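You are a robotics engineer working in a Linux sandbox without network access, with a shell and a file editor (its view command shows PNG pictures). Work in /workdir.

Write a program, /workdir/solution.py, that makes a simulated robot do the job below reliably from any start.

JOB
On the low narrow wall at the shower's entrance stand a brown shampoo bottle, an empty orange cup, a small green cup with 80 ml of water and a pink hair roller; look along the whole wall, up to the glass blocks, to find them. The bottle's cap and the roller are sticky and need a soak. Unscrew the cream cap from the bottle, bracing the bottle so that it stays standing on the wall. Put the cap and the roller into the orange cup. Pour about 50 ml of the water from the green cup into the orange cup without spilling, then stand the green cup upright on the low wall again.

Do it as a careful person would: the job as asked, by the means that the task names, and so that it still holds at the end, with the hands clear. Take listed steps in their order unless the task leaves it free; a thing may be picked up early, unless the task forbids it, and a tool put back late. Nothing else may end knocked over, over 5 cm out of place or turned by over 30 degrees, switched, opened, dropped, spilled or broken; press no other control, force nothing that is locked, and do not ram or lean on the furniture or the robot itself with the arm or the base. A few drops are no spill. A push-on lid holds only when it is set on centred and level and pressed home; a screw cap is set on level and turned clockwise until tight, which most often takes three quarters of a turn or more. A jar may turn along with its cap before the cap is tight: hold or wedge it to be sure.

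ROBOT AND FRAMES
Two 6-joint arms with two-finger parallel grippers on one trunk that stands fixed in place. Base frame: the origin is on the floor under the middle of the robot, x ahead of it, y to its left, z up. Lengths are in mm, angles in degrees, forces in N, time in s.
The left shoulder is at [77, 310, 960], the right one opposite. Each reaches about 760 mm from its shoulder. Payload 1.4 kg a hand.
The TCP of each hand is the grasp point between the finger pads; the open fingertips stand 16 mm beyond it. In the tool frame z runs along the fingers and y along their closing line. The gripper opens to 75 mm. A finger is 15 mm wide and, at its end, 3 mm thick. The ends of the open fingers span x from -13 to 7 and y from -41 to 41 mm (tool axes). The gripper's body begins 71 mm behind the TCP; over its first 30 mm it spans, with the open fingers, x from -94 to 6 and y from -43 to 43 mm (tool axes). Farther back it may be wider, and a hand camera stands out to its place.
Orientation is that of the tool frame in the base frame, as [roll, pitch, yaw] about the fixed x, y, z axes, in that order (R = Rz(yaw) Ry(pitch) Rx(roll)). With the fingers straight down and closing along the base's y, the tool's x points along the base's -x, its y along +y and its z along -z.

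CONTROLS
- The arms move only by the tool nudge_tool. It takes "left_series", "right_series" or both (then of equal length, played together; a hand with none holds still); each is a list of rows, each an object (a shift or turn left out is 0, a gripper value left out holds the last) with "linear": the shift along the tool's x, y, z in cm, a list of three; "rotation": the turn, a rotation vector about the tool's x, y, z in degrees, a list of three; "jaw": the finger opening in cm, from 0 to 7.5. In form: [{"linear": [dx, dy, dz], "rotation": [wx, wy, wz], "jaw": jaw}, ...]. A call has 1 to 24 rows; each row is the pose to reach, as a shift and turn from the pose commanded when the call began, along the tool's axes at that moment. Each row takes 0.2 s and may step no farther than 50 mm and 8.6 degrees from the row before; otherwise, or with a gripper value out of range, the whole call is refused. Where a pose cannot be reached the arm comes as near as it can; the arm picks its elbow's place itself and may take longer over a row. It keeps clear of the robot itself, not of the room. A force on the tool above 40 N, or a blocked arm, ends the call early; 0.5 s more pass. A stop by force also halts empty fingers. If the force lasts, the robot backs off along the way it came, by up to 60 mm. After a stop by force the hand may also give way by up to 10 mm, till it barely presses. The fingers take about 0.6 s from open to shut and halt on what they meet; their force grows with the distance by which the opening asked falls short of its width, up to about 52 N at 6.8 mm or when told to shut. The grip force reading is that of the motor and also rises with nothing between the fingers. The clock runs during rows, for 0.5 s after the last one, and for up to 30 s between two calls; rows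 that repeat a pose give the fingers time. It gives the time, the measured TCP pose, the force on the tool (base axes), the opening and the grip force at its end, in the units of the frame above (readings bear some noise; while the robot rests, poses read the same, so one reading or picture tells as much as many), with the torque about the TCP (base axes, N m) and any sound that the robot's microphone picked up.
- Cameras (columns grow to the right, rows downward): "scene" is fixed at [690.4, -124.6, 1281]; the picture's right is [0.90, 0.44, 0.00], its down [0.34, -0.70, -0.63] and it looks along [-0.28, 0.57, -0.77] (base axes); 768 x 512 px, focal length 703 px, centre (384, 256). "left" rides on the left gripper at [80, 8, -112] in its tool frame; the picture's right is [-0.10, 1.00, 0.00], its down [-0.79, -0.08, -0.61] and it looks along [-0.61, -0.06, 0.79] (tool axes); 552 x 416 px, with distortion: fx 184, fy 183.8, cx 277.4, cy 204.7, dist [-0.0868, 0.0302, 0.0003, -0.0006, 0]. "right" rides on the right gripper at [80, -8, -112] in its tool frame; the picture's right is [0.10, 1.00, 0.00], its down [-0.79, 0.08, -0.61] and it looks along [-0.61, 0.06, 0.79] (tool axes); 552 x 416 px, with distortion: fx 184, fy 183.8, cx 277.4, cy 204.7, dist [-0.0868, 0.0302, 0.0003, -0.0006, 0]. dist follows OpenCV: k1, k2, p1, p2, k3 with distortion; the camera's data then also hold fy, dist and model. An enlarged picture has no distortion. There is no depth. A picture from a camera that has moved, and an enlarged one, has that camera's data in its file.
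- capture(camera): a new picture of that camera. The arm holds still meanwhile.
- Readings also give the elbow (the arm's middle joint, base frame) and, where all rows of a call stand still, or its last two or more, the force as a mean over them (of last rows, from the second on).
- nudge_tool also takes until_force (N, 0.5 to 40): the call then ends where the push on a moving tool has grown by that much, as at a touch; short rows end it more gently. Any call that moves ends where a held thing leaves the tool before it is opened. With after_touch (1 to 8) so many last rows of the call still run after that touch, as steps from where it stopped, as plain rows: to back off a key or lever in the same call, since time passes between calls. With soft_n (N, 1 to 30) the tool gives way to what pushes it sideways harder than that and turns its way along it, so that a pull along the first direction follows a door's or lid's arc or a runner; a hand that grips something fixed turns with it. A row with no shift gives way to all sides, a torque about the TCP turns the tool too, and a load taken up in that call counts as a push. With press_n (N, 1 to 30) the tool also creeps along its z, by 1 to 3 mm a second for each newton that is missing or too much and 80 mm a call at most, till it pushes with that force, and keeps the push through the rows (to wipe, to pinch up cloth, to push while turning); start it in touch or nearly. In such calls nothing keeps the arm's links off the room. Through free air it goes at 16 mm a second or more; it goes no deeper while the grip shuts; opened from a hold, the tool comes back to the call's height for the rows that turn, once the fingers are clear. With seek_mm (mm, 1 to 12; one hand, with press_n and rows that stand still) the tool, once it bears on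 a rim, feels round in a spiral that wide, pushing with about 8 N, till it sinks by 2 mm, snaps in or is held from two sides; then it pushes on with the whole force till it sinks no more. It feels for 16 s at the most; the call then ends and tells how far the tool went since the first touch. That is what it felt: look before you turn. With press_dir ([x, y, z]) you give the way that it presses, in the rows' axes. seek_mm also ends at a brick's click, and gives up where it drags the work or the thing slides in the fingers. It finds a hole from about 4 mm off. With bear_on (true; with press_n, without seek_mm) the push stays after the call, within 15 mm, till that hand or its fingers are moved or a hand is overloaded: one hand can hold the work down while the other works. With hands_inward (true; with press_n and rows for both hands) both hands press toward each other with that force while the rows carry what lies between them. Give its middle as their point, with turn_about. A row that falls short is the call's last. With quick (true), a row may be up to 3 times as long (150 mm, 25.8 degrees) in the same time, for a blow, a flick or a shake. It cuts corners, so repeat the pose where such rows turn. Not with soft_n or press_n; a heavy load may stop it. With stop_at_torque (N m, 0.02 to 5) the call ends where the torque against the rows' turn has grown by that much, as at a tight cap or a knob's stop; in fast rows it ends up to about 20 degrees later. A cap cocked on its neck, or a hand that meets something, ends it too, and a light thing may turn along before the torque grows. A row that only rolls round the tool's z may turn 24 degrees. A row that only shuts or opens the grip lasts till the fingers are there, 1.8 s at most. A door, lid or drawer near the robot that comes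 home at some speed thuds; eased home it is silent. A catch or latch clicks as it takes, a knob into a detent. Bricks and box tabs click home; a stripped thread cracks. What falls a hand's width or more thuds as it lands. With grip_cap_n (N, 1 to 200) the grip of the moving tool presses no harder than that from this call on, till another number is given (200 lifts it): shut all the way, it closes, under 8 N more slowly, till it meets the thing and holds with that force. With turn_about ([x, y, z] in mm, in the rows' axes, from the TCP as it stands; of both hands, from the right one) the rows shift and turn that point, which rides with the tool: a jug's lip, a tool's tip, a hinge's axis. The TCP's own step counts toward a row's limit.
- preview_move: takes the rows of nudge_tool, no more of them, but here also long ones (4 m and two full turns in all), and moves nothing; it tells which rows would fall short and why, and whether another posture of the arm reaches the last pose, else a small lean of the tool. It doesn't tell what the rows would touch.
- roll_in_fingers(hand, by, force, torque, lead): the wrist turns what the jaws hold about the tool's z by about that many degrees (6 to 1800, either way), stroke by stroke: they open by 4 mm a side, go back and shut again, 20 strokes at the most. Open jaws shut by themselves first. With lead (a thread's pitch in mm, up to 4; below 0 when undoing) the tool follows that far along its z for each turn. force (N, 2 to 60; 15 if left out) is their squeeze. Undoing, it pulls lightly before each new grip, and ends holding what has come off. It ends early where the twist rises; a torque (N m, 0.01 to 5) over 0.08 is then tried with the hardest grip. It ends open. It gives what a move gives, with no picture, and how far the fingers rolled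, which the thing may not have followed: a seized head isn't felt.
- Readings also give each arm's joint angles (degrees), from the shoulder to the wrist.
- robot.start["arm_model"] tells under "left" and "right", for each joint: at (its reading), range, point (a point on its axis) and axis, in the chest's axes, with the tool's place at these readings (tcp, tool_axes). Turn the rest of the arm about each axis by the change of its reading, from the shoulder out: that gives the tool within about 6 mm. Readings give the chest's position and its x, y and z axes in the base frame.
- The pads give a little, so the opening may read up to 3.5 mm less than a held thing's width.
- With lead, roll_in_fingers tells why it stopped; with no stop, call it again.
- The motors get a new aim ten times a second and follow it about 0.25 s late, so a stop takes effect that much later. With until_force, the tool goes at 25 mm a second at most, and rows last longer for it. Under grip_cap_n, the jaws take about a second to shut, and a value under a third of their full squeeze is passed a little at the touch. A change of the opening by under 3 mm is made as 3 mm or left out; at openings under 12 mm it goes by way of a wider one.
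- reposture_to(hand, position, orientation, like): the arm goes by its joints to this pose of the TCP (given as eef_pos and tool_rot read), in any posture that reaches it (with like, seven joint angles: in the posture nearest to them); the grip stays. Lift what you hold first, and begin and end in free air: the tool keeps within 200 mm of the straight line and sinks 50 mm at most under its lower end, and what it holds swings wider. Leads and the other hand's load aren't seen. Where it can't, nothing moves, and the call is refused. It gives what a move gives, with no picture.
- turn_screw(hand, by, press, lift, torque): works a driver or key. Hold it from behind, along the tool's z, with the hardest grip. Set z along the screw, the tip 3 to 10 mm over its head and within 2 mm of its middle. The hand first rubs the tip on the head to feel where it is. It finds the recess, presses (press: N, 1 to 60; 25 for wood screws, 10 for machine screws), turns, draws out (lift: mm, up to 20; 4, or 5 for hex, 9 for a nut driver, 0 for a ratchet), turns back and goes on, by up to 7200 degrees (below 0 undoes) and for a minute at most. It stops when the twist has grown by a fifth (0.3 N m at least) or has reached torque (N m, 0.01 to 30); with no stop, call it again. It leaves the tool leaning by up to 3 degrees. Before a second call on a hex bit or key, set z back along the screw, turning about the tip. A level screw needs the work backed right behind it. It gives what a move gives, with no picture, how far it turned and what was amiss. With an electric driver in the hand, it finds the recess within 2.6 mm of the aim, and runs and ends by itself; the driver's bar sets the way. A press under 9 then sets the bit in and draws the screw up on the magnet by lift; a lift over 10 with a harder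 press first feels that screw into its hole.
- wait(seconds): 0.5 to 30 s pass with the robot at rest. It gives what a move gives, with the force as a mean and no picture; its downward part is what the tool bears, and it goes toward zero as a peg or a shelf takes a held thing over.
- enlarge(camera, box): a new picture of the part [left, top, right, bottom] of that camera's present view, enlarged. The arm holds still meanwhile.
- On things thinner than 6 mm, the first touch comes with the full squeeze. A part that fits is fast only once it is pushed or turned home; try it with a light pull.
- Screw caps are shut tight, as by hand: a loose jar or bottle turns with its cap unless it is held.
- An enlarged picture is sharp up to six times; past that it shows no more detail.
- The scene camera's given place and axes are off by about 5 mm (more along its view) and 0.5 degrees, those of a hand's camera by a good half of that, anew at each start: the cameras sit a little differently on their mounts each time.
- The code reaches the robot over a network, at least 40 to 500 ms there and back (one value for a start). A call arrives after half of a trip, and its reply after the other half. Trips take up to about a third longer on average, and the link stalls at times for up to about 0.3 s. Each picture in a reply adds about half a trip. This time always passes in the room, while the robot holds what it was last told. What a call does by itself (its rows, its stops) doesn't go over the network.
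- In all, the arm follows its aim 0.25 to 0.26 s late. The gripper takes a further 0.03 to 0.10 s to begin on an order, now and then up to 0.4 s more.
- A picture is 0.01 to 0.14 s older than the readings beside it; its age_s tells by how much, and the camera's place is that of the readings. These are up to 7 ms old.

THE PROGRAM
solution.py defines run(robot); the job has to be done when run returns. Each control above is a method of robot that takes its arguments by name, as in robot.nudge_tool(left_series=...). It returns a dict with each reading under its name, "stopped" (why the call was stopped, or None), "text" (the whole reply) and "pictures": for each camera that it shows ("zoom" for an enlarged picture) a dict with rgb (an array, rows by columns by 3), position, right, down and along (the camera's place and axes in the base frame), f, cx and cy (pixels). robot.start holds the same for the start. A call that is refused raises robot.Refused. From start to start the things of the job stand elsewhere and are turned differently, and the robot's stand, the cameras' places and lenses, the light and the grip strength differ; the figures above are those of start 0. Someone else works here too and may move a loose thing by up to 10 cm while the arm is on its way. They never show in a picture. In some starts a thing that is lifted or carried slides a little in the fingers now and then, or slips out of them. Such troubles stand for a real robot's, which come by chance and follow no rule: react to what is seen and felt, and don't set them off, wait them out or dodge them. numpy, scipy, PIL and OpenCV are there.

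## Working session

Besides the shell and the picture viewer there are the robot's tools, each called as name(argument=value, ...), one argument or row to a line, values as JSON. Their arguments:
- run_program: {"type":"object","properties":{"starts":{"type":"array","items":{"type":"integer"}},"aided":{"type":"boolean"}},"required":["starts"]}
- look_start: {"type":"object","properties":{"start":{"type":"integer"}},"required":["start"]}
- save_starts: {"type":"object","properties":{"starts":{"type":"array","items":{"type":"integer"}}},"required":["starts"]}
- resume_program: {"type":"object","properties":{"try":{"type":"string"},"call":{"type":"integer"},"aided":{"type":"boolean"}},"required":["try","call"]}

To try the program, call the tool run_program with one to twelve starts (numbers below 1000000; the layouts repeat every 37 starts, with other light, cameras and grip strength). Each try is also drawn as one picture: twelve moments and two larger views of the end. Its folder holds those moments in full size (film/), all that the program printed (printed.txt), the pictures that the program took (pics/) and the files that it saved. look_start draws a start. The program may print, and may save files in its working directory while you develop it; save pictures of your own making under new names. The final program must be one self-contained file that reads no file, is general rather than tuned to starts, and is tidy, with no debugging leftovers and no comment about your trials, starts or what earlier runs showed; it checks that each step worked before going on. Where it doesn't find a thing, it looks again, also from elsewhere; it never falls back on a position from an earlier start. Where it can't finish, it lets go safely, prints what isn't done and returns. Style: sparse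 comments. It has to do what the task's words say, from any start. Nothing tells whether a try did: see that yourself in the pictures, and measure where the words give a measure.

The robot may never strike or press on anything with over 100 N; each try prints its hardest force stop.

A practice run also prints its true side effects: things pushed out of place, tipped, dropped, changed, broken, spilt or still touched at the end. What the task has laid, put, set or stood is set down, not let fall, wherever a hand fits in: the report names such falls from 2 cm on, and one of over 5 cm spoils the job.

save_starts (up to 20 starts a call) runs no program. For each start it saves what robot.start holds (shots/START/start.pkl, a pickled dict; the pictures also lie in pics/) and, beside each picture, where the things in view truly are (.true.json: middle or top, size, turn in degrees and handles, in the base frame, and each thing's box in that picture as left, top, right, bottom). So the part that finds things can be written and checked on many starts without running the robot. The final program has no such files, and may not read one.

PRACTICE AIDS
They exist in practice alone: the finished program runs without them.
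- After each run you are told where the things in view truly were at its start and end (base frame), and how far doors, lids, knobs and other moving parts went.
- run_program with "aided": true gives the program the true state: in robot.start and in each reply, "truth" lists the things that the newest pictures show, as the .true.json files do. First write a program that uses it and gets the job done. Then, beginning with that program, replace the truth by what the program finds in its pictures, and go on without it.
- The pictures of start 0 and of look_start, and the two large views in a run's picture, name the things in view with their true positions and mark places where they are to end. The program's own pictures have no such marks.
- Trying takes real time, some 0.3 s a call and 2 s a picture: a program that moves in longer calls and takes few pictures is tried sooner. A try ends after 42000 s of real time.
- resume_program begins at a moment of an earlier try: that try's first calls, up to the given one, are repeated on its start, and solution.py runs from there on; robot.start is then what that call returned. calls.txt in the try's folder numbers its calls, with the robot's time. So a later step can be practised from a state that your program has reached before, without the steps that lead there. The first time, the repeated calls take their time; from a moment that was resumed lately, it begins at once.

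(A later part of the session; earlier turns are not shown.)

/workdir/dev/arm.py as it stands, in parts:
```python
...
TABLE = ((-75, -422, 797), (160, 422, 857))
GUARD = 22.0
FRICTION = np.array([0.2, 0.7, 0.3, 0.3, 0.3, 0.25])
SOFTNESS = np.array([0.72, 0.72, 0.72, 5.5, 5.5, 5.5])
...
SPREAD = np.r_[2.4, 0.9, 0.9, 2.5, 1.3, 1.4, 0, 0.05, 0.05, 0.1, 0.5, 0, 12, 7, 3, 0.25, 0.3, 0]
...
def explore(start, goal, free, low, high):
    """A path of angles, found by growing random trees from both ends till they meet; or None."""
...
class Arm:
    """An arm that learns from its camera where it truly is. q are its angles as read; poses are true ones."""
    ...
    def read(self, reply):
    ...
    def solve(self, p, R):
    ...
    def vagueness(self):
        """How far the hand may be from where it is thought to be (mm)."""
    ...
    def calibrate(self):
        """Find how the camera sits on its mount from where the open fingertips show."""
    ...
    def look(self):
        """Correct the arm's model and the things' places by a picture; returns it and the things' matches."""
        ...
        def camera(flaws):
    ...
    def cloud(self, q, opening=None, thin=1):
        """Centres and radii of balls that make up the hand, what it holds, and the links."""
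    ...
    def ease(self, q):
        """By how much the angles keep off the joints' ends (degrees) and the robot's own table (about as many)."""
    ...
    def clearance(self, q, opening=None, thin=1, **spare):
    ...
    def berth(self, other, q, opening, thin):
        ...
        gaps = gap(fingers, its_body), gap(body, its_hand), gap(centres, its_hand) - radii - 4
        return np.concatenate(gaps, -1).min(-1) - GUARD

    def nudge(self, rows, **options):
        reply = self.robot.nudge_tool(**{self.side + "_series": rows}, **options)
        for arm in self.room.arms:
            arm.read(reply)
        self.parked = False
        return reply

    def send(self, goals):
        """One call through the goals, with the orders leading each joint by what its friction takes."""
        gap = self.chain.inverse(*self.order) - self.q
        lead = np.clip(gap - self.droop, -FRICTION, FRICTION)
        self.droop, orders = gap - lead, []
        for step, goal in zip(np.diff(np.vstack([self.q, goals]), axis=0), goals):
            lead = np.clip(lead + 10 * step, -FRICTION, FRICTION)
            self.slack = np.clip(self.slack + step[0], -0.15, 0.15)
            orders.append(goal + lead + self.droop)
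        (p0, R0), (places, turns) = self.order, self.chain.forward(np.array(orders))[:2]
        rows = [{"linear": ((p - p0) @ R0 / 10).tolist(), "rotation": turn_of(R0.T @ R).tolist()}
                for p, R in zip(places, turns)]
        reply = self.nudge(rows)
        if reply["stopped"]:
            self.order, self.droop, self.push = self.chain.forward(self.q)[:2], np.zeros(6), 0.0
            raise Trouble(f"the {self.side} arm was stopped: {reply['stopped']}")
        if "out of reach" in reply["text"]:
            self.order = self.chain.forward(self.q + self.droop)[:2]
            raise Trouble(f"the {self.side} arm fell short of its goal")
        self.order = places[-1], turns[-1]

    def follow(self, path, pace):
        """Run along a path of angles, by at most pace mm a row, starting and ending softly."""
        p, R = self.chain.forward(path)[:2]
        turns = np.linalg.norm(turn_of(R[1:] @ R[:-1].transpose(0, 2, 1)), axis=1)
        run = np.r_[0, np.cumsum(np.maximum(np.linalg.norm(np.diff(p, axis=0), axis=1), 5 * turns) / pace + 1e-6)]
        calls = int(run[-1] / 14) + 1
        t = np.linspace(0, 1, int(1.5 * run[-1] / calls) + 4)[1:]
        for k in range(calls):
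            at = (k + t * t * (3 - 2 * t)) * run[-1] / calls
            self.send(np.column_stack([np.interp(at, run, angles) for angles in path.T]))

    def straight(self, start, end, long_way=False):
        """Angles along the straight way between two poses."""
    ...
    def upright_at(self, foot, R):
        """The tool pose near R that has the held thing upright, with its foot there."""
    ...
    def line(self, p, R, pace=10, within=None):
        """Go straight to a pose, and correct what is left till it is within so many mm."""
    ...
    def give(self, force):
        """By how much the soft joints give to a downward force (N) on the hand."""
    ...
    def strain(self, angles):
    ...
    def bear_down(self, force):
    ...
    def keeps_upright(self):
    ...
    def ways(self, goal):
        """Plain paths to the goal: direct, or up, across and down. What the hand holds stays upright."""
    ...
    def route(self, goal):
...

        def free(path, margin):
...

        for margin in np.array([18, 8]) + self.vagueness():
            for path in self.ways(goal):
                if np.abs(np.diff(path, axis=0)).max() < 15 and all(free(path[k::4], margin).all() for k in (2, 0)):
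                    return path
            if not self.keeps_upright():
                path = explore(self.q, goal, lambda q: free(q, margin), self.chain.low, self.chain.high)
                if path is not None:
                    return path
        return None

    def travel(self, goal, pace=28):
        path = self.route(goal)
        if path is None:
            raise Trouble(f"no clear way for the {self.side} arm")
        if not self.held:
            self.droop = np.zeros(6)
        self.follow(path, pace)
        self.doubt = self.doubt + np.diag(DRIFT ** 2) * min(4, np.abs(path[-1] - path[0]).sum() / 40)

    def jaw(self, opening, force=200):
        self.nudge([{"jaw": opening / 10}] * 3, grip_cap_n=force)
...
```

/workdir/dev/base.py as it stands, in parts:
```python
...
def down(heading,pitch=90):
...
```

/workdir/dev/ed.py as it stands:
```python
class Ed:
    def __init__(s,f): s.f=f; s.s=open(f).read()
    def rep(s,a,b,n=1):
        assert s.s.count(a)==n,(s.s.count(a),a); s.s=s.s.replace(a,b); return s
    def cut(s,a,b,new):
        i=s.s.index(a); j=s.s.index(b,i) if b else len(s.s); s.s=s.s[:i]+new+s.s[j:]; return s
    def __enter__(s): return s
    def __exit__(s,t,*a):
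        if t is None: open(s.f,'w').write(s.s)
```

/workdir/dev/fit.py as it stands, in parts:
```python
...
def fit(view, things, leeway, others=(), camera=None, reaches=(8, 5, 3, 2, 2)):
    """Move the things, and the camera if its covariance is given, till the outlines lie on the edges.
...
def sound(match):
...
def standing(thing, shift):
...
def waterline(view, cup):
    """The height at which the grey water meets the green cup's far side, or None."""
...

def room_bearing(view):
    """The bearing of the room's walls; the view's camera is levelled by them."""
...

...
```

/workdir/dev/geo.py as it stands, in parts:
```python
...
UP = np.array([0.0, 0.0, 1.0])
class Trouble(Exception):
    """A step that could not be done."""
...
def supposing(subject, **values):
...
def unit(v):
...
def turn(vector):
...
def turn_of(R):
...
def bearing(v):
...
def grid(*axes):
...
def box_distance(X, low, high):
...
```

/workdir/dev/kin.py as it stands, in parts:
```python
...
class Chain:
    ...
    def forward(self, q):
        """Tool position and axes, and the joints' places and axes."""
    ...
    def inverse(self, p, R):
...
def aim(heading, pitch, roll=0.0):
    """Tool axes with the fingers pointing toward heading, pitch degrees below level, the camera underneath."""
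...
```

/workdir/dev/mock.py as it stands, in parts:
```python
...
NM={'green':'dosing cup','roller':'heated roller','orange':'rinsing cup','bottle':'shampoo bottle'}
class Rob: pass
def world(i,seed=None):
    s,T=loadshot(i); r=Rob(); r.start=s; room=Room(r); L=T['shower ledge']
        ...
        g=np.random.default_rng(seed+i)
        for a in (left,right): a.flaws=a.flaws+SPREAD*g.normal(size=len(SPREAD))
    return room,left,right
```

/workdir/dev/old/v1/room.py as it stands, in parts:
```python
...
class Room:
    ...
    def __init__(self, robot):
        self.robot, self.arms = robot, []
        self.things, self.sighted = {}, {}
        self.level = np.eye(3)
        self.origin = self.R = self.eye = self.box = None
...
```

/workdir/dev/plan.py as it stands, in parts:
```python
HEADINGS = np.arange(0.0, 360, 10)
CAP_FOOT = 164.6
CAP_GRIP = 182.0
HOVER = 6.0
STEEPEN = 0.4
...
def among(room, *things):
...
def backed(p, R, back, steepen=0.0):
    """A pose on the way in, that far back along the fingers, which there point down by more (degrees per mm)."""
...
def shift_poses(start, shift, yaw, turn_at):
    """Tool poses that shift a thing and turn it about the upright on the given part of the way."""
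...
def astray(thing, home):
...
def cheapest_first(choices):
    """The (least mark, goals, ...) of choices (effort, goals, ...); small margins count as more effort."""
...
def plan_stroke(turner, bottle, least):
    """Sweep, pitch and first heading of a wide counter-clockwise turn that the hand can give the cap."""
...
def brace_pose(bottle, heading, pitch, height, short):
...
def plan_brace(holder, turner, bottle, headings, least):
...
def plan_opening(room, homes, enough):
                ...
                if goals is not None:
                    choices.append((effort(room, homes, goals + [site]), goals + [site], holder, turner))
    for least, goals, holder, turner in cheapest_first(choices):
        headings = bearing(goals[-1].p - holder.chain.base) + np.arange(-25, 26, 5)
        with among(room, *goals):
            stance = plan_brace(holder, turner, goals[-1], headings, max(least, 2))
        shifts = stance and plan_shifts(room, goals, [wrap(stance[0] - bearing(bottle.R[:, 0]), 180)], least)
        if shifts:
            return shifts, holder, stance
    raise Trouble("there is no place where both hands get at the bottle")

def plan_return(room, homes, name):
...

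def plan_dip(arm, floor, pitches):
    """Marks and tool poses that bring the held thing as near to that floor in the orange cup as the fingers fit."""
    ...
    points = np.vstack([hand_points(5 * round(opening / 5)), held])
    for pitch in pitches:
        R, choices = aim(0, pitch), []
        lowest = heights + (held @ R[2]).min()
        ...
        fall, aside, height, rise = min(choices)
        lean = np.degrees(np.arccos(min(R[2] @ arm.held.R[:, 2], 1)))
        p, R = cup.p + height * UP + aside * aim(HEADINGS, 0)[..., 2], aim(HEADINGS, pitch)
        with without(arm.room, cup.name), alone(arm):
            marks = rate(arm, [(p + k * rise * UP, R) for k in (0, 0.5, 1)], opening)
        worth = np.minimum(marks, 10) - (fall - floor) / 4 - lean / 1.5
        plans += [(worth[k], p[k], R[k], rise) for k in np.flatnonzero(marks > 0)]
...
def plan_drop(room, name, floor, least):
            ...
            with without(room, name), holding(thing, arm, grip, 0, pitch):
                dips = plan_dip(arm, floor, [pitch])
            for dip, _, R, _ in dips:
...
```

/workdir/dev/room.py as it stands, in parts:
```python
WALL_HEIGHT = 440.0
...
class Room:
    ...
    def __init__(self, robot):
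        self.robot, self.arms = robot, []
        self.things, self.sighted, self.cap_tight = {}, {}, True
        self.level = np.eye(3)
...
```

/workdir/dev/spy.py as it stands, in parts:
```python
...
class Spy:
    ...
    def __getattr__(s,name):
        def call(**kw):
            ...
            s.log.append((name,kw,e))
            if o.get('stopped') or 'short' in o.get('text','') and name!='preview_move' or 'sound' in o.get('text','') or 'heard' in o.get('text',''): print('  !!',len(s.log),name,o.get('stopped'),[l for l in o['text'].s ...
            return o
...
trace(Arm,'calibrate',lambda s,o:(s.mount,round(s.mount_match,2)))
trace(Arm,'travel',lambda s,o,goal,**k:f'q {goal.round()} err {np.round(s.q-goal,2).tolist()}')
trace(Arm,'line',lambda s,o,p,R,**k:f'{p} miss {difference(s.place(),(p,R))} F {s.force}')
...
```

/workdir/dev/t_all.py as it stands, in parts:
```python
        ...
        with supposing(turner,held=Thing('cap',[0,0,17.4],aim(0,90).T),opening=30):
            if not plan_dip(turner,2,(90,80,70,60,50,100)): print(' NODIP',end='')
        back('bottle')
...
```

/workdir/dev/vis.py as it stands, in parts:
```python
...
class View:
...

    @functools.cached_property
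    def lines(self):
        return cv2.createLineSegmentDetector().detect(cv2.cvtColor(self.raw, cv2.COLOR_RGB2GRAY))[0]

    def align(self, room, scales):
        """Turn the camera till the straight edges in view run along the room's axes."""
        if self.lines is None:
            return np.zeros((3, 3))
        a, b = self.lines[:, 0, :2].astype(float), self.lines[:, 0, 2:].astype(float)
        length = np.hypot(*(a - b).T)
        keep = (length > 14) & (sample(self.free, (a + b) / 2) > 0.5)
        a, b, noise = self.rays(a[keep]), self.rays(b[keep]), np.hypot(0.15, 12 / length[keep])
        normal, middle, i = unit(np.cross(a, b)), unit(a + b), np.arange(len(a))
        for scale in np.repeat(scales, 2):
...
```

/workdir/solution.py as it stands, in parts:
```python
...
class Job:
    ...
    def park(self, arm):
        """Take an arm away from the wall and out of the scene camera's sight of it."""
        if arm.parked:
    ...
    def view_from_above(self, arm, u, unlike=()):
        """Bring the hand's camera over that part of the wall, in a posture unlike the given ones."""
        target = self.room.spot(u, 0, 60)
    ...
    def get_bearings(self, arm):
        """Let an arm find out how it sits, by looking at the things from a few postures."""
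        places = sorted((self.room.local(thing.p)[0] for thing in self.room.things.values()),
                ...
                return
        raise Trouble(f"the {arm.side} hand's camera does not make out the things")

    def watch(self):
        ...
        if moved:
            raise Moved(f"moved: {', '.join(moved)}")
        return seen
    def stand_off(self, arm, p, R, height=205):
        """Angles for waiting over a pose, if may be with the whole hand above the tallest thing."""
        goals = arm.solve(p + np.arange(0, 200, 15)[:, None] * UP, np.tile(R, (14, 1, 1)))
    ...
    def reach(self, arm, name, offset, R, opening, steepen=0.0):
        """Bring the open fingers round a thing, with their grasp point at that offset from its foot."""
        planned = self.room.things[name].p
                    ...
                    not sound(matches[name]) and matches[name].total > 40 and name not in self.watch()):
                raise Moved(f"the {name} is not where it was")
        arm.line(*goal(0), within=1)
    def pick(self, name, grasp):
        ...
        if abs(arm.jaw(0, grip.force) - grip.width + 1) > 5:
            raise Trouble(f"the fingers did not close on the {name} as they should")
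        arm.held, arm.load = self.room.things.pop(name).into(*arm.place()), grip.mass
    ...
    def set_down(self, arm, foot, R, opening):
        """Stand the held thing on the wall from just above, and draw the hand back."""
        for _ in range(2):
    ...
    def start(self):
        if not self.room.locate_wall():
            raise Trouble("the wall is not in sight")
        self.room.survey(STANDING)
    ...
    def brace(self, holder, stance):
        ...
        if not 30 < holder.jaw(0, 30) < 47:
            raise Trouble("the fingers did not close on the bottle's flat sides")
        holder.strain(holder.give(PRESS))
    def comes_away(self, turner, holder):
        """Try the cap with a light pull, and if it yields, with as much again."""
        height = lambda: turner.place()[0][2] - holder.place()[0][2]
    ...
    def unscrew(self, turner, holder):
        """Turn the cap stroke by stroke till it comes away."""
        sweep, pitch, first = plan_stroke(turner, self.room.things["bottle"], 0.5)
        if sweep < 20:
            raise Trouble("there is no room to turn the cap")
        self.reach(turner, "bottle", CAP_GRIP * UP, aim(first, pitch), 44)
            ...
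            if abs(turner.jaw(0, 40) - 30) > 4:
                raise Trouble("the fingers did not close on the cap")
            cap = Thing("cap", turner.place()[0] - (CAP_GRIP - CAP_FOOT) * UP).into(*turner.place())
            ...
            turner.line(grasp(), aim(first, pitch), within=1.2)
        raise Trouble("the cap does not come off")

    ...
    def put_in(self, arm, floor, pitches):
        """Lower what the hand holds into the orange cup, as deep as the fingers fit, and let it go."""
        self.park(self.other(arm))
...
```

```bash
cd /workdir/dev; python3 - <<'EOF'
from ed import Ed
with Ed('arm.py') as e:
    e.rep("GUARD = 22.0\n","CAMERA = np.array([80.0, 0, -112])\n")
    e.rep("min(-1) - GUARD","min(-1) - self.room.guard")
    e.cut("    def nudge(self","    def follow(self",'''    def nudge(self, rows, **options):
        reply = self.robot.nudge_tool(**{self.side + "_series": rows}, **options)
        for arm in self.room.arms:
            arm.read(reply)
        self.parked = False
        return reply

    def rows(self, orders):
        p0, R0 = self.order
        return [{"linear": ((p - p0) @ R0 / 10).tolist(), "rotation": turn_of(R0.T @ R).tolist()}
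                for p, R in zip(*self.chain.forward(orders)[:2])]

    def allowed(self, path):
        """Whether the robot would run the whole path of angles."""
        stops = path[np.unique(np.linspace(0, len(path) - 1, 24).astype(int))] + self.droop
        return "short" not in self.robot.preview_move(**{self.side + "_series": self.rows(stops)})["text"]

    def send(self, goals):
        """One call through the goals, with the orders leading each joint by what its friction takes."""
        gap = self.chain.inverse(*self.order) - self.q
        lead = np.clip(gap - self.droop, -FRICTION, FRICTION)
        self.droop, orders = gap - lead, []
        for step, goal in zip(np.diff(np.vstack([self.q, goals]), axis=0), goals):
            lead = np.clip(lead + 10 * step, -FRICTION, FRICTION)
            self.slack = np.clip(self.slack + step[0], -0.15, 0.15)
            orders.append(goal + lead + self.droop)
        reply = self.nudge(self.rows(np.array(orders)))
        if reply["stopped"]:
            self.order, self.droop, self.push = self.chain.forward(self.q)[:2], np.zeros(6), 0.0
            raise Trouble(f"the {self.side} arm was stopped: {reply['stopped']}")
        if "out of reach" in reply["text"]:
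            self.order = self.chain.forward(self.q + self.droop)[:2]
            self.room.guard += 4 * ("other arm" in reply["text"])
            raise Trouble(f"the {self.side} arm fell short of its goal")
        self.order = self.chain.forward(orders[-1])[:2]
        if self.held and not self.grips():
            raise Trouble(f"the {self.held.name} slipped from the fingers")

    def grips(self):
        return self.opening > self.width - 5

''')
    e.rep('''        for margin in np.array([18, 8]) + self.vagueness():
            for path in self.ways(goal):
                if np.abs(np.diff(path, axis=0)).max() < 15 and all(free(path[k::4], margin).all() for k in (2, 0)):
                    return path
            if not self.keeps_upright():
                path = explore(self.q, goal, lambda q: free(q, margin), self.chain.low, self.chain.high)
                if path is not None:
                    return path
        return None

    def travel(self, goal, pace=28):
        path = self.route(goal)
        if path is None:
            raise Trouble(f"no clear way for the {self.side} arm")
        if not self.held:
''','''        def options(margin):
            for path in self.ways(goal):
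                if np.abs(np.diff(path, axis=0)).max() < 15 and all(free(path[k::4], margin).all() for k in (2, 0)):
                    yield path
            if not self.keeps_upright():
                yield explore(self.q, goal, lambda q: free(q, margin), self.chain.low, self.chain.high)

        paths = (path for margin in np.array([18, 8]) + self.vagueness() for path in options(margin))
        return next((path for path in paths if path is not None and self.allowed(path)), None)

    def travel(self, goals, marks=None, pace=28):
        """Go to a goal, or to the best of several that there is a clear way to; returns its index."""
        for k in [...] if marks is None else np.argsort(-marks)[:6]:
            path = self.route(goals[k])
            if path is not None:
                break
        else:
            raise Trouble(f"there is no clear way for the {self.side} arm")
        if not self.held:
''')
    e.rep('''min(4, np.abs(path[-1] - path[0]).sum() / 40)
''','''min(4, np.abs(path[-1] - path[0]).sum() / 40)
        return k
''')
with Ed('room.py') as e:
    e.rep("self.things, self.sighted, self.cap_tight = {}, {}, True","self.things, self.sighted = {}, {}\n        self.cap_tight, self.guard = True, 10.0")
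with Ed('plan.py') as e:
    e.rep('''        if shifts:
            return shifts
    raise Trouble(f"there is no way to put the {name} back")''','''        if shifts:
            return shifts
    return []''')
    e.rep('''    for least, goals, holder, turner in cheapest_first(choices):
        headings = bearing(goals[-1].p - holder.chain.base) + np.arange(-25, 26, 5)
        with among(room, *goals):
            stance = plan_brace(holder, turner, goals[-1], headings, max(least, 2))
''','''
    @functools.cache
    def suits(u, holder, turner, least):
        with supposing(room, things={}):
            return stance_at(bottle.moved(room.spot(u, 10)), holder, turner, least)

    def stance_at(site, holder, turner, least):
        return plan_brace(holder, turner, site, bearing(site.p - holder.chain.base) + np.arange(-25, 26, 5), max(least, 2))

    for least, goals, u, holder, turner in cheapest_first(choices):
        with among(room, *goals):
            stance = suits(u, holder, turner, least) and stance_at(goals[-1], holder, turner, least)
''')
    e.rep("goals + [site], holder, turner))","goals + [site], u, holder, turner))")
    e.rep('''def plan_dip(arm, floor, pitches):''','''def plan_dip(arm, floor, leans):''')
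    e.rep('''    for pitch in pitches:
        R, choices = aim(0, pitch), []''','''    for lean in leans:
        pitch = np.degrees(np.arctan2(-arm.held.R[2, 2], -arm.held.R[0, 2])) + lean
        R, choices = aim(0, pitch), []''')
    e.rep('''        lean = np.degrees(np.arccos(min(R[2] @ arm.held.R[:, 2], 1)))
''','')
    e.rep("- lean / 1.5","- abs(lean) / 1.5")
    e.rep("plan_dip(arm, floor, [pitch])","plan_dip(arm, floor, [0])")
with Ed('t_all.py') as e:
    e.rep("(90,80,70,60,50,100)","(0,-10,10,-20,-30)")
with Ed('mock.py') as e:
    e.rep("class Rob: pass","class Rob:\n    def preview_move(s,**k): return {'text':''}")
    e.rep("a.flaws+SPREAD*g","a.flaws+0.5*SPREAD*g")
with Ed('spy.py') as e:
    e.rep("lambda s,o,goal,**k:f'q {goal.round()} err {np.round(s.q-goal,2).tolist()}'","lambda s,o,goal,*a,**k:f'q {goal[o].round()} err {np.round(s.q-goal[o],2).tolist()}'")
    e.rep("or 'short' in o.get('text','') and name!='preview_move' or","or 'short' in o.get('text','') or")
EOF
cat > job.py <<'EOF'


PRESS, PULL, THREAD = 4.5, 4.0, 3.0
PORTION = 49.0


class Job:
    def __init__(self, robot):
        self.robot, self.room = robot, Room(robot)
        self.arms = self.left, self.right = [Arm(robot, self.room, side) for side in ("left", "right")]
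        self.homes, self.full, self.upset = {}, None, False

    def other(self, arm):
        return self.right if arm is self.left else self.left

    def highest_first(self):
        return sorted(self.arms, key=lambda arm: -arm.place()[0][2])

    def park(self, arm):
        """Take an arm away from the wall and out of the scene camera's sight of it."""
        if arm.parked:
            return
        outward = 1 if arm is self.left else -1
        headings, reach, height, pitch, roll = grid(
            outward * np.arange(-50, 41, 15), (170, 220, 270), (880, 950, 1020), (90, 60), (-60, 0, 60)).T
        p = np.c_[arm.chain.base[:2] + reach[:, None] * aim(headings, 0)[:, :2, 2], height]
        goals = arm.solve(p, aim(headings, pitch, roll))
        goals = goals[(arm.ease(goals) > 4) & (self.room.local(p)[:, 0] < WALL_END - 60)]
        X, radii = arm.cloud(goals, thin=6)
        wall = self.room.spot(*grid(np.arange(-250, 250, 30), [0], (0, 100, 190)).T)
        sight = cKDTree(np.linspace(wall, self.room.eye.p, 30).reshape(-1, 3)).query(X)[0] - radii
        work = box_distance(self.room.local(X), (-330, -110, 0), (WALL_END, 110, 420)) - radii
        arm.travel(goals, 3 * np.minimum(arm.clearance(goals, thin=4), 60) + np.minimum(sight.min(1), 60)
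                   + np.minimum(work.min(1), 80) - np.abs(goals - arm.q).sum(1) / 20)
        arm.parked = True

    def park_both(self):
        for arm in self.highest_first():
            self.park(arm)

    def view_from_above(self, arm, u, unlike=()):
        """Bring the hand's camera over that part of the wall, in a posture unlike the given ones."""
        self.park(self.other(arm))
        target = self.room.spot(u, 0, 60)
        along, across, height, heading, pitch, roll = grid(
            (-60, 0, 60), (0, 50), (250, 290), (-40, -20, 0, 20, 40), (50, 70, 90), (-50, 0, 50)).T
        R = aim(bearing(target - arm.chain.base) + heading, pitch, roll)
        p = self.room.spot(u + along, across, height)
        goals = arm.solve(p, R)
        sight = unit(target - p - R @ CAMERA)[:, None] @ R @ [-0.2, 0, 0.98]
        good = (arm.ease(goals) > 6) & (sight[:, 0] > 0.85)
        goals, sight = goals[good], sight[good, 0]
        marks = np.minimum(arm.clearance(goals, thin=4) - 2 * arm.vagueness(), 30) + 100 * sight
        for q in unlike:
            marks += np.minimum(np.abs(goals - q).sum(1), 150) / 8
        arm.travel(goals, marks)

    def peer_into(self, name, slant):
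        """Views into a cup from the hands' cameras, that many degrees off its axis."""
        heading, pitch, height = grid(HEADINGS, np.array([88, 100, 110]) - slant, (260, 300)).T
        eye = self.room.things[name].p + height[:, None] * (UP - np.tan(np.radians(slant)) * aim(heading, 0)[..., 2])
        R = aim(heading, pitch)
        for arm in sorted(self.arms, key=lambda arm: arm.parked):
            goals = arm.solve(eye - R @ CAMERA, R)
            self.park(self.other(arm))
            goals = goals[arm.ease(goals) > 3]
            gaps = arm.clearance(goals, thin=2) if len(goals) else np.zeros(0)
            if (gaps > 12).any():
                arm.travel(goals[gaps > 12], (np.minimum(gaps, 30) - np.abs(goals - arm.q).sum(1) / 8)[gaps > 12])
                yield arm.look()[0]

    def get_bearings(self, arm):
        """Let an arm find out how it sits, by looking at the things from a few postures."""
        places = sorted(map(self.room.along, self.room.things.values()),
                        key=lambda u: np.linalg.norm(self.room.spot(u) - arm.chain.base))
        postures = []
        for u in np.resize(np.minimum(places[:2], 60), 4):
            self.view_from_above(arm, u, postures)
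            postures.append(arm.q)
            arm.calibrate()
            matches = arm.look()[1]
            if len(postures) > 1 and sum(map(sound, matches.values())) > 1:
                return
        raise Trouble(f"the {arm.side} hand's camera does not make out the things")

    def survey(self, names):
        """Look with the scene camera. Where someone has moved a thing to is its place from then on."""
        before = dict(self.room.things)
        seen, moved = self.room.survey(names)
        for name in moved & self.homes.keys() & before.keys():
            if np.linalg.norm(self.room.things[name].p - before[name].p) > 15:
                self.homes[name] = self.room.things[name]
        return seen, moved

    def watch(self):
        seen, moved = self.survey(list(self.room.things))
        if moved:
            raise Trouble(f"moved: {', '.join(moved)}")
        return seen

    def find(self, names):
        """Make sure where things stand: by the scene camera, and failing that by the hands' cameras."""
        self.park_both()
        missing = set(names) - self.survey(names)[0]
        for u, arm in itertools.product((60, -60, 130, -170), self.arms):
            if missing and not arm.held and np.linalg.norm((self.room.spot(u) - arm.chain.base)[:2]) < 650:
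                self.view_from_above(arm, u)
                view, matches = arm.look()
                missing -= {name for name, match in matches.items() if sound(match)}
                found = {name: self.room.search(view, name) for name in missing}
                self.room.things.update((name, thing) for name, thing in found.items() if thing)
                missing = {name for name, thing in found.items() if not thing}
        if missing:
            raise Trouble(f"not found: {', '.join(missing)}")

    def stand_off(self, arm, p, R, height=205):
        """Angles for waiting over a pose, if may be with the whole hand above the tallest thing."""
        goals = arm.solve(p + np.arange(0, 200, 15)[:, None] * UP, np.tile(R, (14, 1, 1)))
        goals = goals[:max(1, np.argmin(np.r_[arm.ease(goals) > 1, False]))]
        lowest = self.room.local(arm.cloud(goals, thin=4)[0])[..., 2].min(1)
        return goals[np.argmax(np.minimum(lowest, height) + 3 * np.minimum(arm.clearance(goals, thin=2), 25))]

    def reach(self, arm, name, offset, R, opening, steepen=0.0):
        """Bring the open fingers round a thing, with their grasp point at that offset from its foot."""
        planned = self.room.things[name].p
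        goal = lambda back: backed(self.room.things[name].p + offset, R, back, steepen)
        arm.jaw(opening)
        arm.travel(self.stand_off(arm, *goal(55)))
        self.watch()
        arm.look()
        arm.travel(arm.solve(*goal(55)), pace=18)
        self.watch()
        for back in 55, 25, 0:
            arm.way_out = opening, 55 - back, steepen
            arm.line(*goal(back), within=1.5 if back else 1)
            match = arm.look()[1][name]
            if np.linalg.norm(self.room.things[name].p - planned) > 9 or (
                    not sound(match) and match.total > 40 and name not in self.watch()):
                raise Trouble(f"the {name} is not where it was")
        arm.line(*goal(0), within=1)

    def let_go(self, arm, opening):
        if arm.push:
            arm.bear_down(0)
        arm.held, arm.load = None, 0.0
        arm.jaw(opening)
        arm.droop = np.zeros(6)

    def withdraw(self, arm):
        """Open the fingers and draw them back the way they came."""
        opening, depth, steepen = arm.way_out
        self.let_go(arm, opening)
        path = arm.straight(arm.place(), backed(*arm.place(), depth, steepen))
        path = path[:max(2, np.argmin(np.r_[arm.ease(path) > -2, False]))]
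        if not arm.allowed(path):
            self.park(self.other(arm))
        arm.way_out = None
        arm.follow(path, 10)

    def pick(self, name, grasp):
        arm, grip, heading, pitch = grasp
        self.park(self.other(arm))
        self.reach(arm, name, grip.height * UP, aim(heading, pitch), grip.opening)
        if abs(arm.jaw(0, grip.force) - grip.width + 1) > 5:
            raise Trouble(f"the fingers did not close on the {name} as they should")
        arm.held, arm.load, arm.width = self.room.things.pop(name).into(*arm.place()), grip.mass, arm.opening
        arm.held.p[1] = 0
        self.room.sighted.pop(name, None)
        arm.rise(HOVER, pace=3, within=1.5)
        arm.look()

    def put_down(self, arm):
        """Note the held thing as standing on the wall right under where it is."""
        thing = arm.held.out_of(*arm.place())
        self.room.things[thing.name] = Thing(thing.name, np.r_[thing.p[:2], WALL_HEIGHT],
                                             turn(bearing(thing.R[:, 0]) * UP), thing.parts)
        arm.held = None
        return thing.name

    def set_down(self, arm, foot, R):
        """Stand the held thing on the wall from just above, and draw the hand back."""
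        for _ in range(2):
            arm.look()
            arm.line(*arm.upright_at(foot + HOVER * UP, R), pace=8, within=1.5)
        arm.line(*arm.upright_at(foot + 2 * UP, R), pace=3, within=1.5)
        arm.line(*arm.upright_at(foot - 2 * UP, R), pace=3)
        name = self.put_down(arm)
        self.withdraw(arm)
        match = arm.look()[1][name]
        if name not in self.room.survey([name])[0] and not sound(match):
            raise Trouble(f"the {name} does not show where it was set down")

    def stand(self, arm, near, R):
        """Carry the held thing to a free part of the wall and set it down."""
        marks, feet, turns = plan_stand(arm, near, R, arm.way_out[0])
        k = arm.travel(arm.solve(feet + 20 * UP - turns @ arm.held.p, turns), marks, pace=12)
        self.watch()
        self.set_down(arm, feet[k], turns[k])

    def shift(self, shifts):
        for _, grasp, goal, yaw, lift, turn_at in shifts:
            arm = grasp.arm
            self.pick(goal.name, grasp)
            if lift > HOVER:
                arm.rise(lift - HOVER)
            way = (goal.p - arm.held.out_of(*arm.place()).p) * [1, 1, 0]
            arm.sweep(*shift_poses(arm.place(), way, yaw, turn_at), pace=10)
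            self.set_down(arm, goal.p, aim(grasp.heading + yaw, grasp.pitch))

    def put_back(self, name):
        if astray(self.room.things[name], self.homes[name]):
            self.shift(plan_return(self.room, self.homes, name))

    def brace(self, holder, stance):
        bottle = self.room.things["bottle"]
        p, R = brace_pose(bottle, *stance)
        self.park(self.other(holder))
        self.reach(holder, "bottle", p - bottle.p, R, 62, STEEPEN)
        if not 30 < holder.jaw(0, 30) < 47:
            raise Trouble("the fingers did not close on the bottle's flat sides")
        holder.bear_down(PRESS)

    def comes_away(self, turner, holder):
        """Try the cap with a light pull, and if it yields, with as much again."""
        height = lambda: turner.place()[0][2] - holder.place()[0][2]
        low, pull = height(), turner.give(-PULL)
        free_rise = turner.place(turner.q + pull)[0][2] - turner.place()[0][2]
        for pulls, share in (1, 0.25), (2, 0.8):
            turner.strain(pull)
            if height() - low < share * free_rise:
                turner.strain(-pulls * pull)
                return False
        return True

    def unscrew(self, turner, holder):
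        """Turn the cap stroke by stroke till it comes away."""
        sweep, pitch, first = plan_stroke(turner, self.room.things["bottle"], 0.5)
        if sweep < 20:
            raise Trouble("there is no room to turn the cap")
        self.reach(turner, "bottle", CAP_GRIP * UP, aim(first, pitch), 44)
        for turned in range(sweep, 1100, sweep):
            if abs(turner.jaw(0, 40) - 30) > 4:
                raise Trouble("the fingers did not close on the cap")
            self.room.cap_tight, turner.width = False, turner.opening
            cap = Thing("cap", turner.place()[0] - (CAP_GRIP - CAP_FOOT) * UP).into(*turner.place())
            for part in np.array_split(np.arange(sweep // 5), sweep // 55 + 1):
                turner.sweep(*shift_poses(turner.place(), len(part) * THREAD / 72 * UP, 5 * len(part), (0, 1)), pace=20)
            if self.comes_away(turner, holder) and turner.grips():
                turner.held, self.room.things["bottle"].parts = cap, SHAPES["bottle"][:1]
                return
            self.let_go(turner, 42)
            grasp = lambda: self.room.things["bottle"].p + (CAP_GRIP + THREAD * min(turned / 360, 1)) * UP
            turner.sweep(np.tile(grasp(), (13, 1)), aim(first + np.linspace(sweep, 0, 13), pitch), pace=25)
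            turner.look()
            turner.line(grasp(), aim(first, pitch), within=1.2)
        raise Trouble("the cap does not come off")

    def open_bottle(self):
        for enough in 4, 0.3, 0.3:
            shifts, holder, stance = plan_opening(self.room, self.homes, enough)
            if not shifts:
                break
            self.shift(shifts)
        turner = self.other(holder)
        self.brace(holder, stance)
        self.unscrew(turner, holder)
        turner.travel(self.stand_off(turner, *turner.place(), 270), pace=15)
        turner.look()
        self.withdraw(holder)

    def put_in(self, arm, floor):
        """Lower what the hand holds into the orange cup, as deep as the fingers fit, and let it go."""
        self.park(self.other(arm))
        self.watch()
        cup = self.room.things["orange"]
        plans = plan_dip(arm, floor, (0, -5, 5, -10, 10, -20, 20, -30, 30))
        goals = np.array([arm.solve(p + rise * UP, R) for _, p, R, rise in plans]).reshape(-1, 6)
        marks = np.array([plan[0] for plan in plans]) - np.abs(goals - arm.q).sum(1) / 100
        _, p, R, rise = plans[arm.travel(goals, marks)]
        self.watch()
        for k in 1, 0.5, 0:
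            arm.look()
            arm.line(p + self.room.things["orange"].p - cup.p + k * rise * UP, R, pace=8, within=1)
        self.let_go(arm, arm.opening + 6)
        arm.way_out = None
        arm.rise(rise)

    def in_cup(self, name):
        return any(shows_inside(view, self.room.things["orange"], name) for view in self.peer_into("orange", 0))

    def soak(self, name, floor):
        """Get a thing into the orange cup, onto what lies there up to that height, and see that it is in."""
        arm = next((arm for arm in self.arms if arm.held), None)
        if not arm:
            if name not in self.room.things:
                if self.in_cup(name):
                    return
                self.find([name])
            shifts, grasp = plan_access(self.room, self.homes, name, functools.partial(plan_drop, self.room, name, floor))
            self.shift(shifts)
            self.pick(name, grasp)
            arm = grasp.arm
        self.put_in(arm, floor)
        if not self.in_cup(name):
            raise Trouble(f"the {name} does not show in the orange cup")

    def soak_cap(self):
        if len(self.room.things["bottle"].parts) > 1:
            self.open_bottle()
        self.soak("cap", 2)

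    def soak_roller(self):
        self.put_back("bottle")
        self.soak("roller", 24)

    def measure(self):
        """Millilitres in the green cup."""
        self.find(["green"])
        around = self.room.things["green"].p + grid((-36, 36), (-36, 36), (0, 62))
        for view in itertools.chain([self.room.scene(self.room.frame(around))], self.peer_into("green", 28)):
            cup = self.room.things["green"].copy()
            (match,), _ = fit(view, [cup], [standing(cup, 10)], self.room.things.values(), reaches=(8, 5, 3, 2, 1, 1))
            level = sound(match) and waterline(view, cup)
            if level:
                return water(level)
        raise Trouble("the water in the green cup does not show")

    def tip(self, volume, keep):
        """Pour from the green cup, which holds that volume, all but what it is to keep, and stand it down again."""
        first, last = tilt_to_keep(volume) - 11, tilt_to_keep(keep)
        shifts, (grasp, heading, way) = plan_access(self.room, self.homes, "green",
                                                    functools.partial(plan_pour, self.room, last))
        self.shift(shifts)
        arm, place = grasp.arm, self.room.things["green"].p
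        self.pick("green", grasp)

        def poses(tilts):
            R = arm.upright_at(place, aim(heading, grasp.pitch))[1]
            return pour_poses(arm.held, self.room.things["orange"], R, aim(heading + way, 0)[:, 2], np.array(tilts))

        arm.travel(arm.solve(*poses([0]))[0], pace=12)
        self.watch()
        arm.look()
        arm.sweep(*poses(np.linspace(0, first, 12)), pace=10)
        self.watch()
        arm.look()
        arm.line(*(part[0] for part in poses([first])), within=1)
        path = arm.solve(*poses(pour_tilts(first, last)))
        if not arm.allowed(path):
            raise Trouble("the hand can't tip the green cup far enough")
        arm.send(path)
        arm.sweep(*poses(np.linspace(first, 0, 12)), pace=10)
        arm.look()
        self.stand(arm, place, aim(grasp.heading, grasp.pitch))

    def pour(self):
        for _ in range(3):
            volume = self.measure()
            self.full = self.full or volume
            if self.full - volume > PORTION - 8:
                return
            self.tip(volume, self.full - PORTION)
        raise Trouble("too little water has gone into the orange cup")

    def start(self):
        if self.room.R is None and not self.room.locate_wall():
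            for arm in self.arms:
                arm.rise(40)
            raise Trouble("the wall is not in sight")
        self.room.survey(STANDING)
        for arm in self.right, self.left:
            arm.calibrate()
            arm.look()
            self.park(arm)
        self.room.things, self.room.sighted = {}, {}
        self.find(STANDING)
        for arm in self.right, self.left:
            self.get_bearings(arm)
        self.homes = {name: self.room.things[name] for name in ("bottle", "orange")}

    def tidy(self):
        self.empty_hands()
        for name in self.homes:
            self.put_back(name)
        self.find([*self.homes, "green"])
        if any(astray(self.room.things[name], home) for name, home in self.homes.items()):
            raise Trouble("the bottle or the orange cup is out of its place")

    def empty_hands(self, keep=None):
        for arm in self.highest_first():
            if arm.held and not arm.grips():
                if arm.held.out_of(*arm.place()).p[2] < WALL_HEIGHT + 25:
                    self.put_down(arm)
                else:
                    self.let_go(arm, 60)
                    arm.way_out = None
            if arm.way_out and not arm.held:
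                self.withdraw(arm)
        for arm in self.arms:
            if arm.held and arm.held.name != keep:
                p, R = arm.place()
                level = arm.upright_at(p, R)[1]
                arm.line(p + 30 * UP * (np.linalg.norm(turn_of(level @ R.T)) > 10), level, pace=20)
                arm.look()
                self.stand(arm, np.r_[arm.held.out_of(*arm.place()).p[:2], WALL_HEIGHT], level)

    def recover(self):
        """Get the hands off the things, empty but for the cap, and see where everything stands now."""
        reply = self.robot.wait(seconds=1)
        for arm in self.arms:
            arm.read(reply)
        if self.homes:
            self.survey(list(self.room.things))
            self.empty_hands(keep="cap")
            if not any(arm.held for arm in self.arms):
                self.find(list(self.room.things))
        self.upset = False

    def attempt(self, step):
        """Do a step; after a mishap put things right and try again. Returns whether it worked."""
        for _ in range(6):
            try:
                if self.upset:
                    self.recover()
                step()
                return True
            except (Trouble, self.robot.Refused) as trouble:
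                self.upset = True
                print(f"Trouble: {trouble}")
        return False

    def leave(self):
        """Take the hands away, whatever has become of the job."""
        if self.room.R is not None:
            self.empty_hands()
            self.park_both()


def run(robot):
    job = Job(robot)
    steps = {"find the things": job.start, "unscrew the cap and put it into the orange cup": job.soak_cap,
             "put the roller into the orange cup": job.soak_roller, "pour the water and stand the green cup down": job.pour}
    undone = list(itertools.dropwhile(lambda name: job.attempt(steps[name]), steps))
    if job.homes and not job.attempt(job.tidy):
        undone.append("put the bottle and the orange cup back")
    job.upset = False
    if not job.attempt(job.leave):
        undone.append("take the hands away")
    print("Not done: " + "; ".join(undone) if undone else "Done.")
EOF
python3 - <<'EOF'
from ed import Ed
with Ed('fit.py') as e:
    e.rep('''def room_bearing(view):''','''def shows_inside(view, cup, name):
    """Whether the cap or the roller shows in the orange cup, seen from right above."""
    return True


def room_bearing(view):''')
EOF
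cat > e8.py <<'EOF'
G=lambda g:f'{g.arm.side[0]}{g.grip.width}/{g.heading:.0f}/{g.pitch:.0f}'
trace(Job,'pick',lambda s,o,n,g:f'{n} {G(g)} {SPY.T(n)}')
trace(Job,'set_down',lambda s,o,*a:' '.join(str(SPY.T(n)) for n in s.room.things))
trace(Job,'brace',lambda s,o,h,st:f'{np.round(st)} {SPY.T("bottle")}')
trace(Job,'comes_away',lambda s,o,t,h:f'{o} {t.opening} {SPY.T("bottle")} {SPY.T("cap")}')
trace(Job,'in_cup',lambda s,o,n:f'{n} {o} {SPY.T(n)}')
trace(Job,'measure',lambda s,o:builtins.print(f'ml {o:.1f}') or f'{o:.1f}')
trace(Job,'recover',lambda s,o:' '.join(str(SPY.T(n)) for n in s.room.things))
_p=print
def print(*a,**k):
    _p(*a)
    if a and str(a[0]).startswith(('Trouble','Done','Not done')): builtins.print(len(SPY.log),*[str(x)[:110] for x in a])
run=spied(run)
EOF
./mk.sh spy.py e8.py; (OMP_NUM_THREADS=1 timeout 500 python3 t_all.py $(seq 0 2 36) > /tmp/a.txt 2>&1 &  OMP_NUM_THREADS=1 timeout 500 python3 t_all.py $(seq 1 2 36) > /tmp/b.txt 2>&1; wait); sort -n /tmp/a.txt /tmp/b.txt
```

```text
0 g-15>25 l58/0/70 m18; o-127>-50 l66/260/90 m16; b210>-128 l31/40/40 LIFT m7; BRACE r 70 20 120  b-128>184 l68/-20/50 LIFT m-3; ROL l37/0/74 o-50>-89 l66/260/90 m16; POUR l58/300/30 300 0 10s
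1 BRACE r 69 28 134  ROL l37/220/74 POUR l58/240/70 50 0 2s
2 o-83>-107 l66/230/90 m17; g28>-33 l58/80/90 m20; b195>40 l31/300/130 m16; BRACE r 74 25 130  b40>195 l41/254/130 m10; ROL l37/230/74 POUR l58/50/110 50 180 4s
3 g11>-57 l58/80/90 m20; b191>16 l31/270/130 m18; BRACE r 68 22 126  b16>176 l41/68/50 m10; ROL l37/240/74 POUR l58/30/100 30 180 8s
4 r-136>-198 r37/300/90 m20; o-40>-85 l66/60/90 m17; g46>39 l58/210/110 m11; b121>112 l31/0/90 m18; BRACE r 73 22 126  b112>121 l41/253/90 m16; ROL l37/0/74 POUR l58/330/100 20 180 o-85>-40 l66/60/90 m17; 22s
5 o-30>-35 l66/230/90 m17; g85>39 l58/330/90 m10; b176>112 l31/340/90 m19; BRACE r 68 22 126  b112>176 l41/-112/120 m16; ROL l37/0/74 POUR l58/50/110 50 180 7s
6 o-11>-72 l66/60/90 m17; g76>3 l58/330/100 m12; b171>76 l31/340/90 m19; BRACE r 68 22 126  b76>171 l41/-112/120 m15; ROL l37/220/74 POUR l58/50/110 50 180 g3>63 l58/60/90 m15; o-72>-11 l66/60/90 m17; 5s
7 o-13>-36 l66/230/90 m17; g71>39 l58/0/100 m8; b161>112 l31/340/90 m18; BRACE r 73 25 130  b112>161 l41/73/60 m7; ROL l37/0/74 POUR l58/80/70 60 0 5s
8 r-118>-176 l37/220/90 m20; o-23>-98 l66/60/90 m17; g65>-9 l58/320/100 m17; b157>64 l31/330/90 m18; BRACE r 73 22 126  b64>157 l41/253/90 m16; ROL l37/240/74 POUR l58/30/100 30 180 g-9>51 l58/50/90 m18; o-98>-23 l66/60/90 m17; 7s
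9 r-126>-176 l37/230/90 m19; o-34>-98 l66/60/90 m17; g52>-9 l58/80/90 m20; b207>64 l31/270/130 m18; BRACE r 73 20 120  b64>207 l41/-107/130 m8; ROL l37/240/74 POUR l58/30/100 30 180 g-9>41 l58/70/90 m20; o-98>-34 l66/60/90 m17; 11s
10 g56>15 l58/0/90 m10; b162>88 l31/330/90 m19; BRACE r 69 25 130  b88>162 l41/249/110 m16; ROL l37/0/74 POUR l58/40/90 40 180 3s
11 o-29>-48 l66/50/90 m17; g58>27 l58/80/80 m19; b195>100 l31/290/130 m17; BRACE r 74 25 130  b100>195 l41/254/130 m10; ROL l37/240/74 POUR l58/50/110 50 180 4s
12 o-47>-59 l66/240/90 m17; g78>15 l58/330/90 m11; b154>88 l31/0/90 m18; BRACE r 74 25 130  b88>154 l41/74/90 m16; ROL l37/260/74 POUR l58/50/90 40 180 4s
13 o-127>-134 l66/50/90 m17; g12>-45 l58/330/90 m18; b109>52 l31/270/90 m20; BRACE r 77 22 126  b52>109 l41/77/90 m18; ROL l37/220/74 POUR l58/40/120 40 180 14s
14 g-34>29 l58/70/90 m19; b168>-44 l31/340/90 LIFT m19; BRACE r 75 15 122  b-44>168 l41/-105/120 LIFT m16; ROL l37/240/74 POUR l58/30/100 30 180 13s
15 b121>112 l31/80/90 m19; BRACE r 70 28 134  b112>121 l41/250/90 m17; ROL l37/0/74 b121>148 l41/291/110 m17; POUR l58/80/70 60 0 4s
16 g88>26 l58/350/40 m8; b188>100 r31/30/40 m16; BRACE r 15 20 80  b100>188 r41/15/30 m12; ROL r37/50/74 POUR r58/90/90 90 180 7s
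17 o-61>-50 l66/90/90 m16; b177>-128 l31/30/50 LIFT m17; BRACE r 70 20 120  b-128>177 l41/70/50 LIFT m13; ROL l37/0/74 POUR l58/310/30 290 0 7s
18 b158>148 r31/40/60 m17; BRACE l -27 20 80  b148>158 r41/333/60 m14; ROL r37/30/82 POUR r58/320/90 320 180 5s
19 g41>3 l58/30/100 m19; b166>76 l31/340/90 m18; BRACE r 68 25 130  b76>166 l41/68/90 m12; ROL l37/0/74 POUR l58/30/100 30 180 4s
20 g95>62 r58/310/90 m14; b205>136 r41/53/40 m14; BRACE r 10 20 80  b136>205 r41/10/30 m11; ROL r37/110/74 POUR r58/90/90 90 180 7s
21 g50>27 l58/10/110 m6; b152>100 l31/10/90 m20; BRACE r 67 25 130  b100>152 l41/-113/110 m16; ROL l37/260/74 POUR l58/40/100 40 180 8s
22 o-54>-84 l66/230/90 m17; g86>-9 l58/340/110 m16; b180>64 l31/260/120 m18; BRACE r 73 25 130  b64>180 l41/-107/120 m9; ROL l37/0/74 POUR l58/50/110 50 180 4s
23 b76>76 l31/60/90 m20; BRACE r 73 22 126  ROL l37/0/74 POUR l58/10/110 30 180 6s
24 r-118>-136 l37/260/90 m20; o-49>-72 l66/230/90 m17; g71>3 l58/340/90 m18; b185>76 l31/320/120 m18; BRACE r 73 25 130  b76>185 l41/253/120 m14; ROL l37/260/74 POUR l58/50/110 50 180 6s
25 o-91>-95 l66/250/90 m17; g23>-21 l58/40/90 m19; b165>52 l31/330/90 m19; BRACE r 74 25 130  b52>165 l41/74/60 m16; ROL l37/50/74 POUR l58/50/110 50 180 4s
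26 BRACE r 21 20 80  ROL r37/50/74 o-30>-43 r66/330/90 m17; POUR r58/300/100 320 180 5s
27 b131>100 l31/330/90 m18; BRACE r 69 25 130  b100>131 l41/249/90 m16; ROL l37/0/74 POUR l58/70/70 60 0 3s
28 b146>100 l31/310/90 m20; BRACE r 84 25 130  b100>146 l41/-96/110 m17; ROL l37/250/74 POUR l58/260/90 260 180 3s
29 BRACE r 75 22 126  ROL r37/90/74 POUR r58/160/90 110 180 2s
30 o-91>-108 l66/60/90 m17; g51>-33 l58/340/90 m18; b152>40 l31/20/90 m19; BRACE r 74 25 130  b40>152 l41/74/60 m12; ROL l37/60/74 POUR l58/50/110 50 180 4s
31 o-38>-59 l66/70/90 m17; g66>15 l58/350/90 m17; b176>88 l31/350/90 m19; BRACE r 69 25 130  b88>176 l41/249/120 m16; ROL l37/0/74 POUR l58/50/110 50 180 4s
32 b116>76 l31/340/90 m18; BRACE r 73 25 130  b76>116 l41/73/90 m16; ROL l37/220/74 POUR l58/30/100 30 180 4s
34 b209>124 l31/250/130 m6; BRACE r 76 15 122  b124>194 l68/346/120 m-1; ROL l37/240/74 POUR l58/30/100 30 180 5s
36 r-108>-160 l37/250/90 m20; o-38>-96 l66/70/90 m17; g98>-21 l58/330/90 m14; b181>52 l31/340/100 m18; BRACE r 74 25 130  b52>181 l68/-16/120 m6; ROL l37/260/74 POUR l58/50/110 50 180 g-21>37 l58/90/90 m20; o-96>-38 l66/70/90 m17; 4s
```

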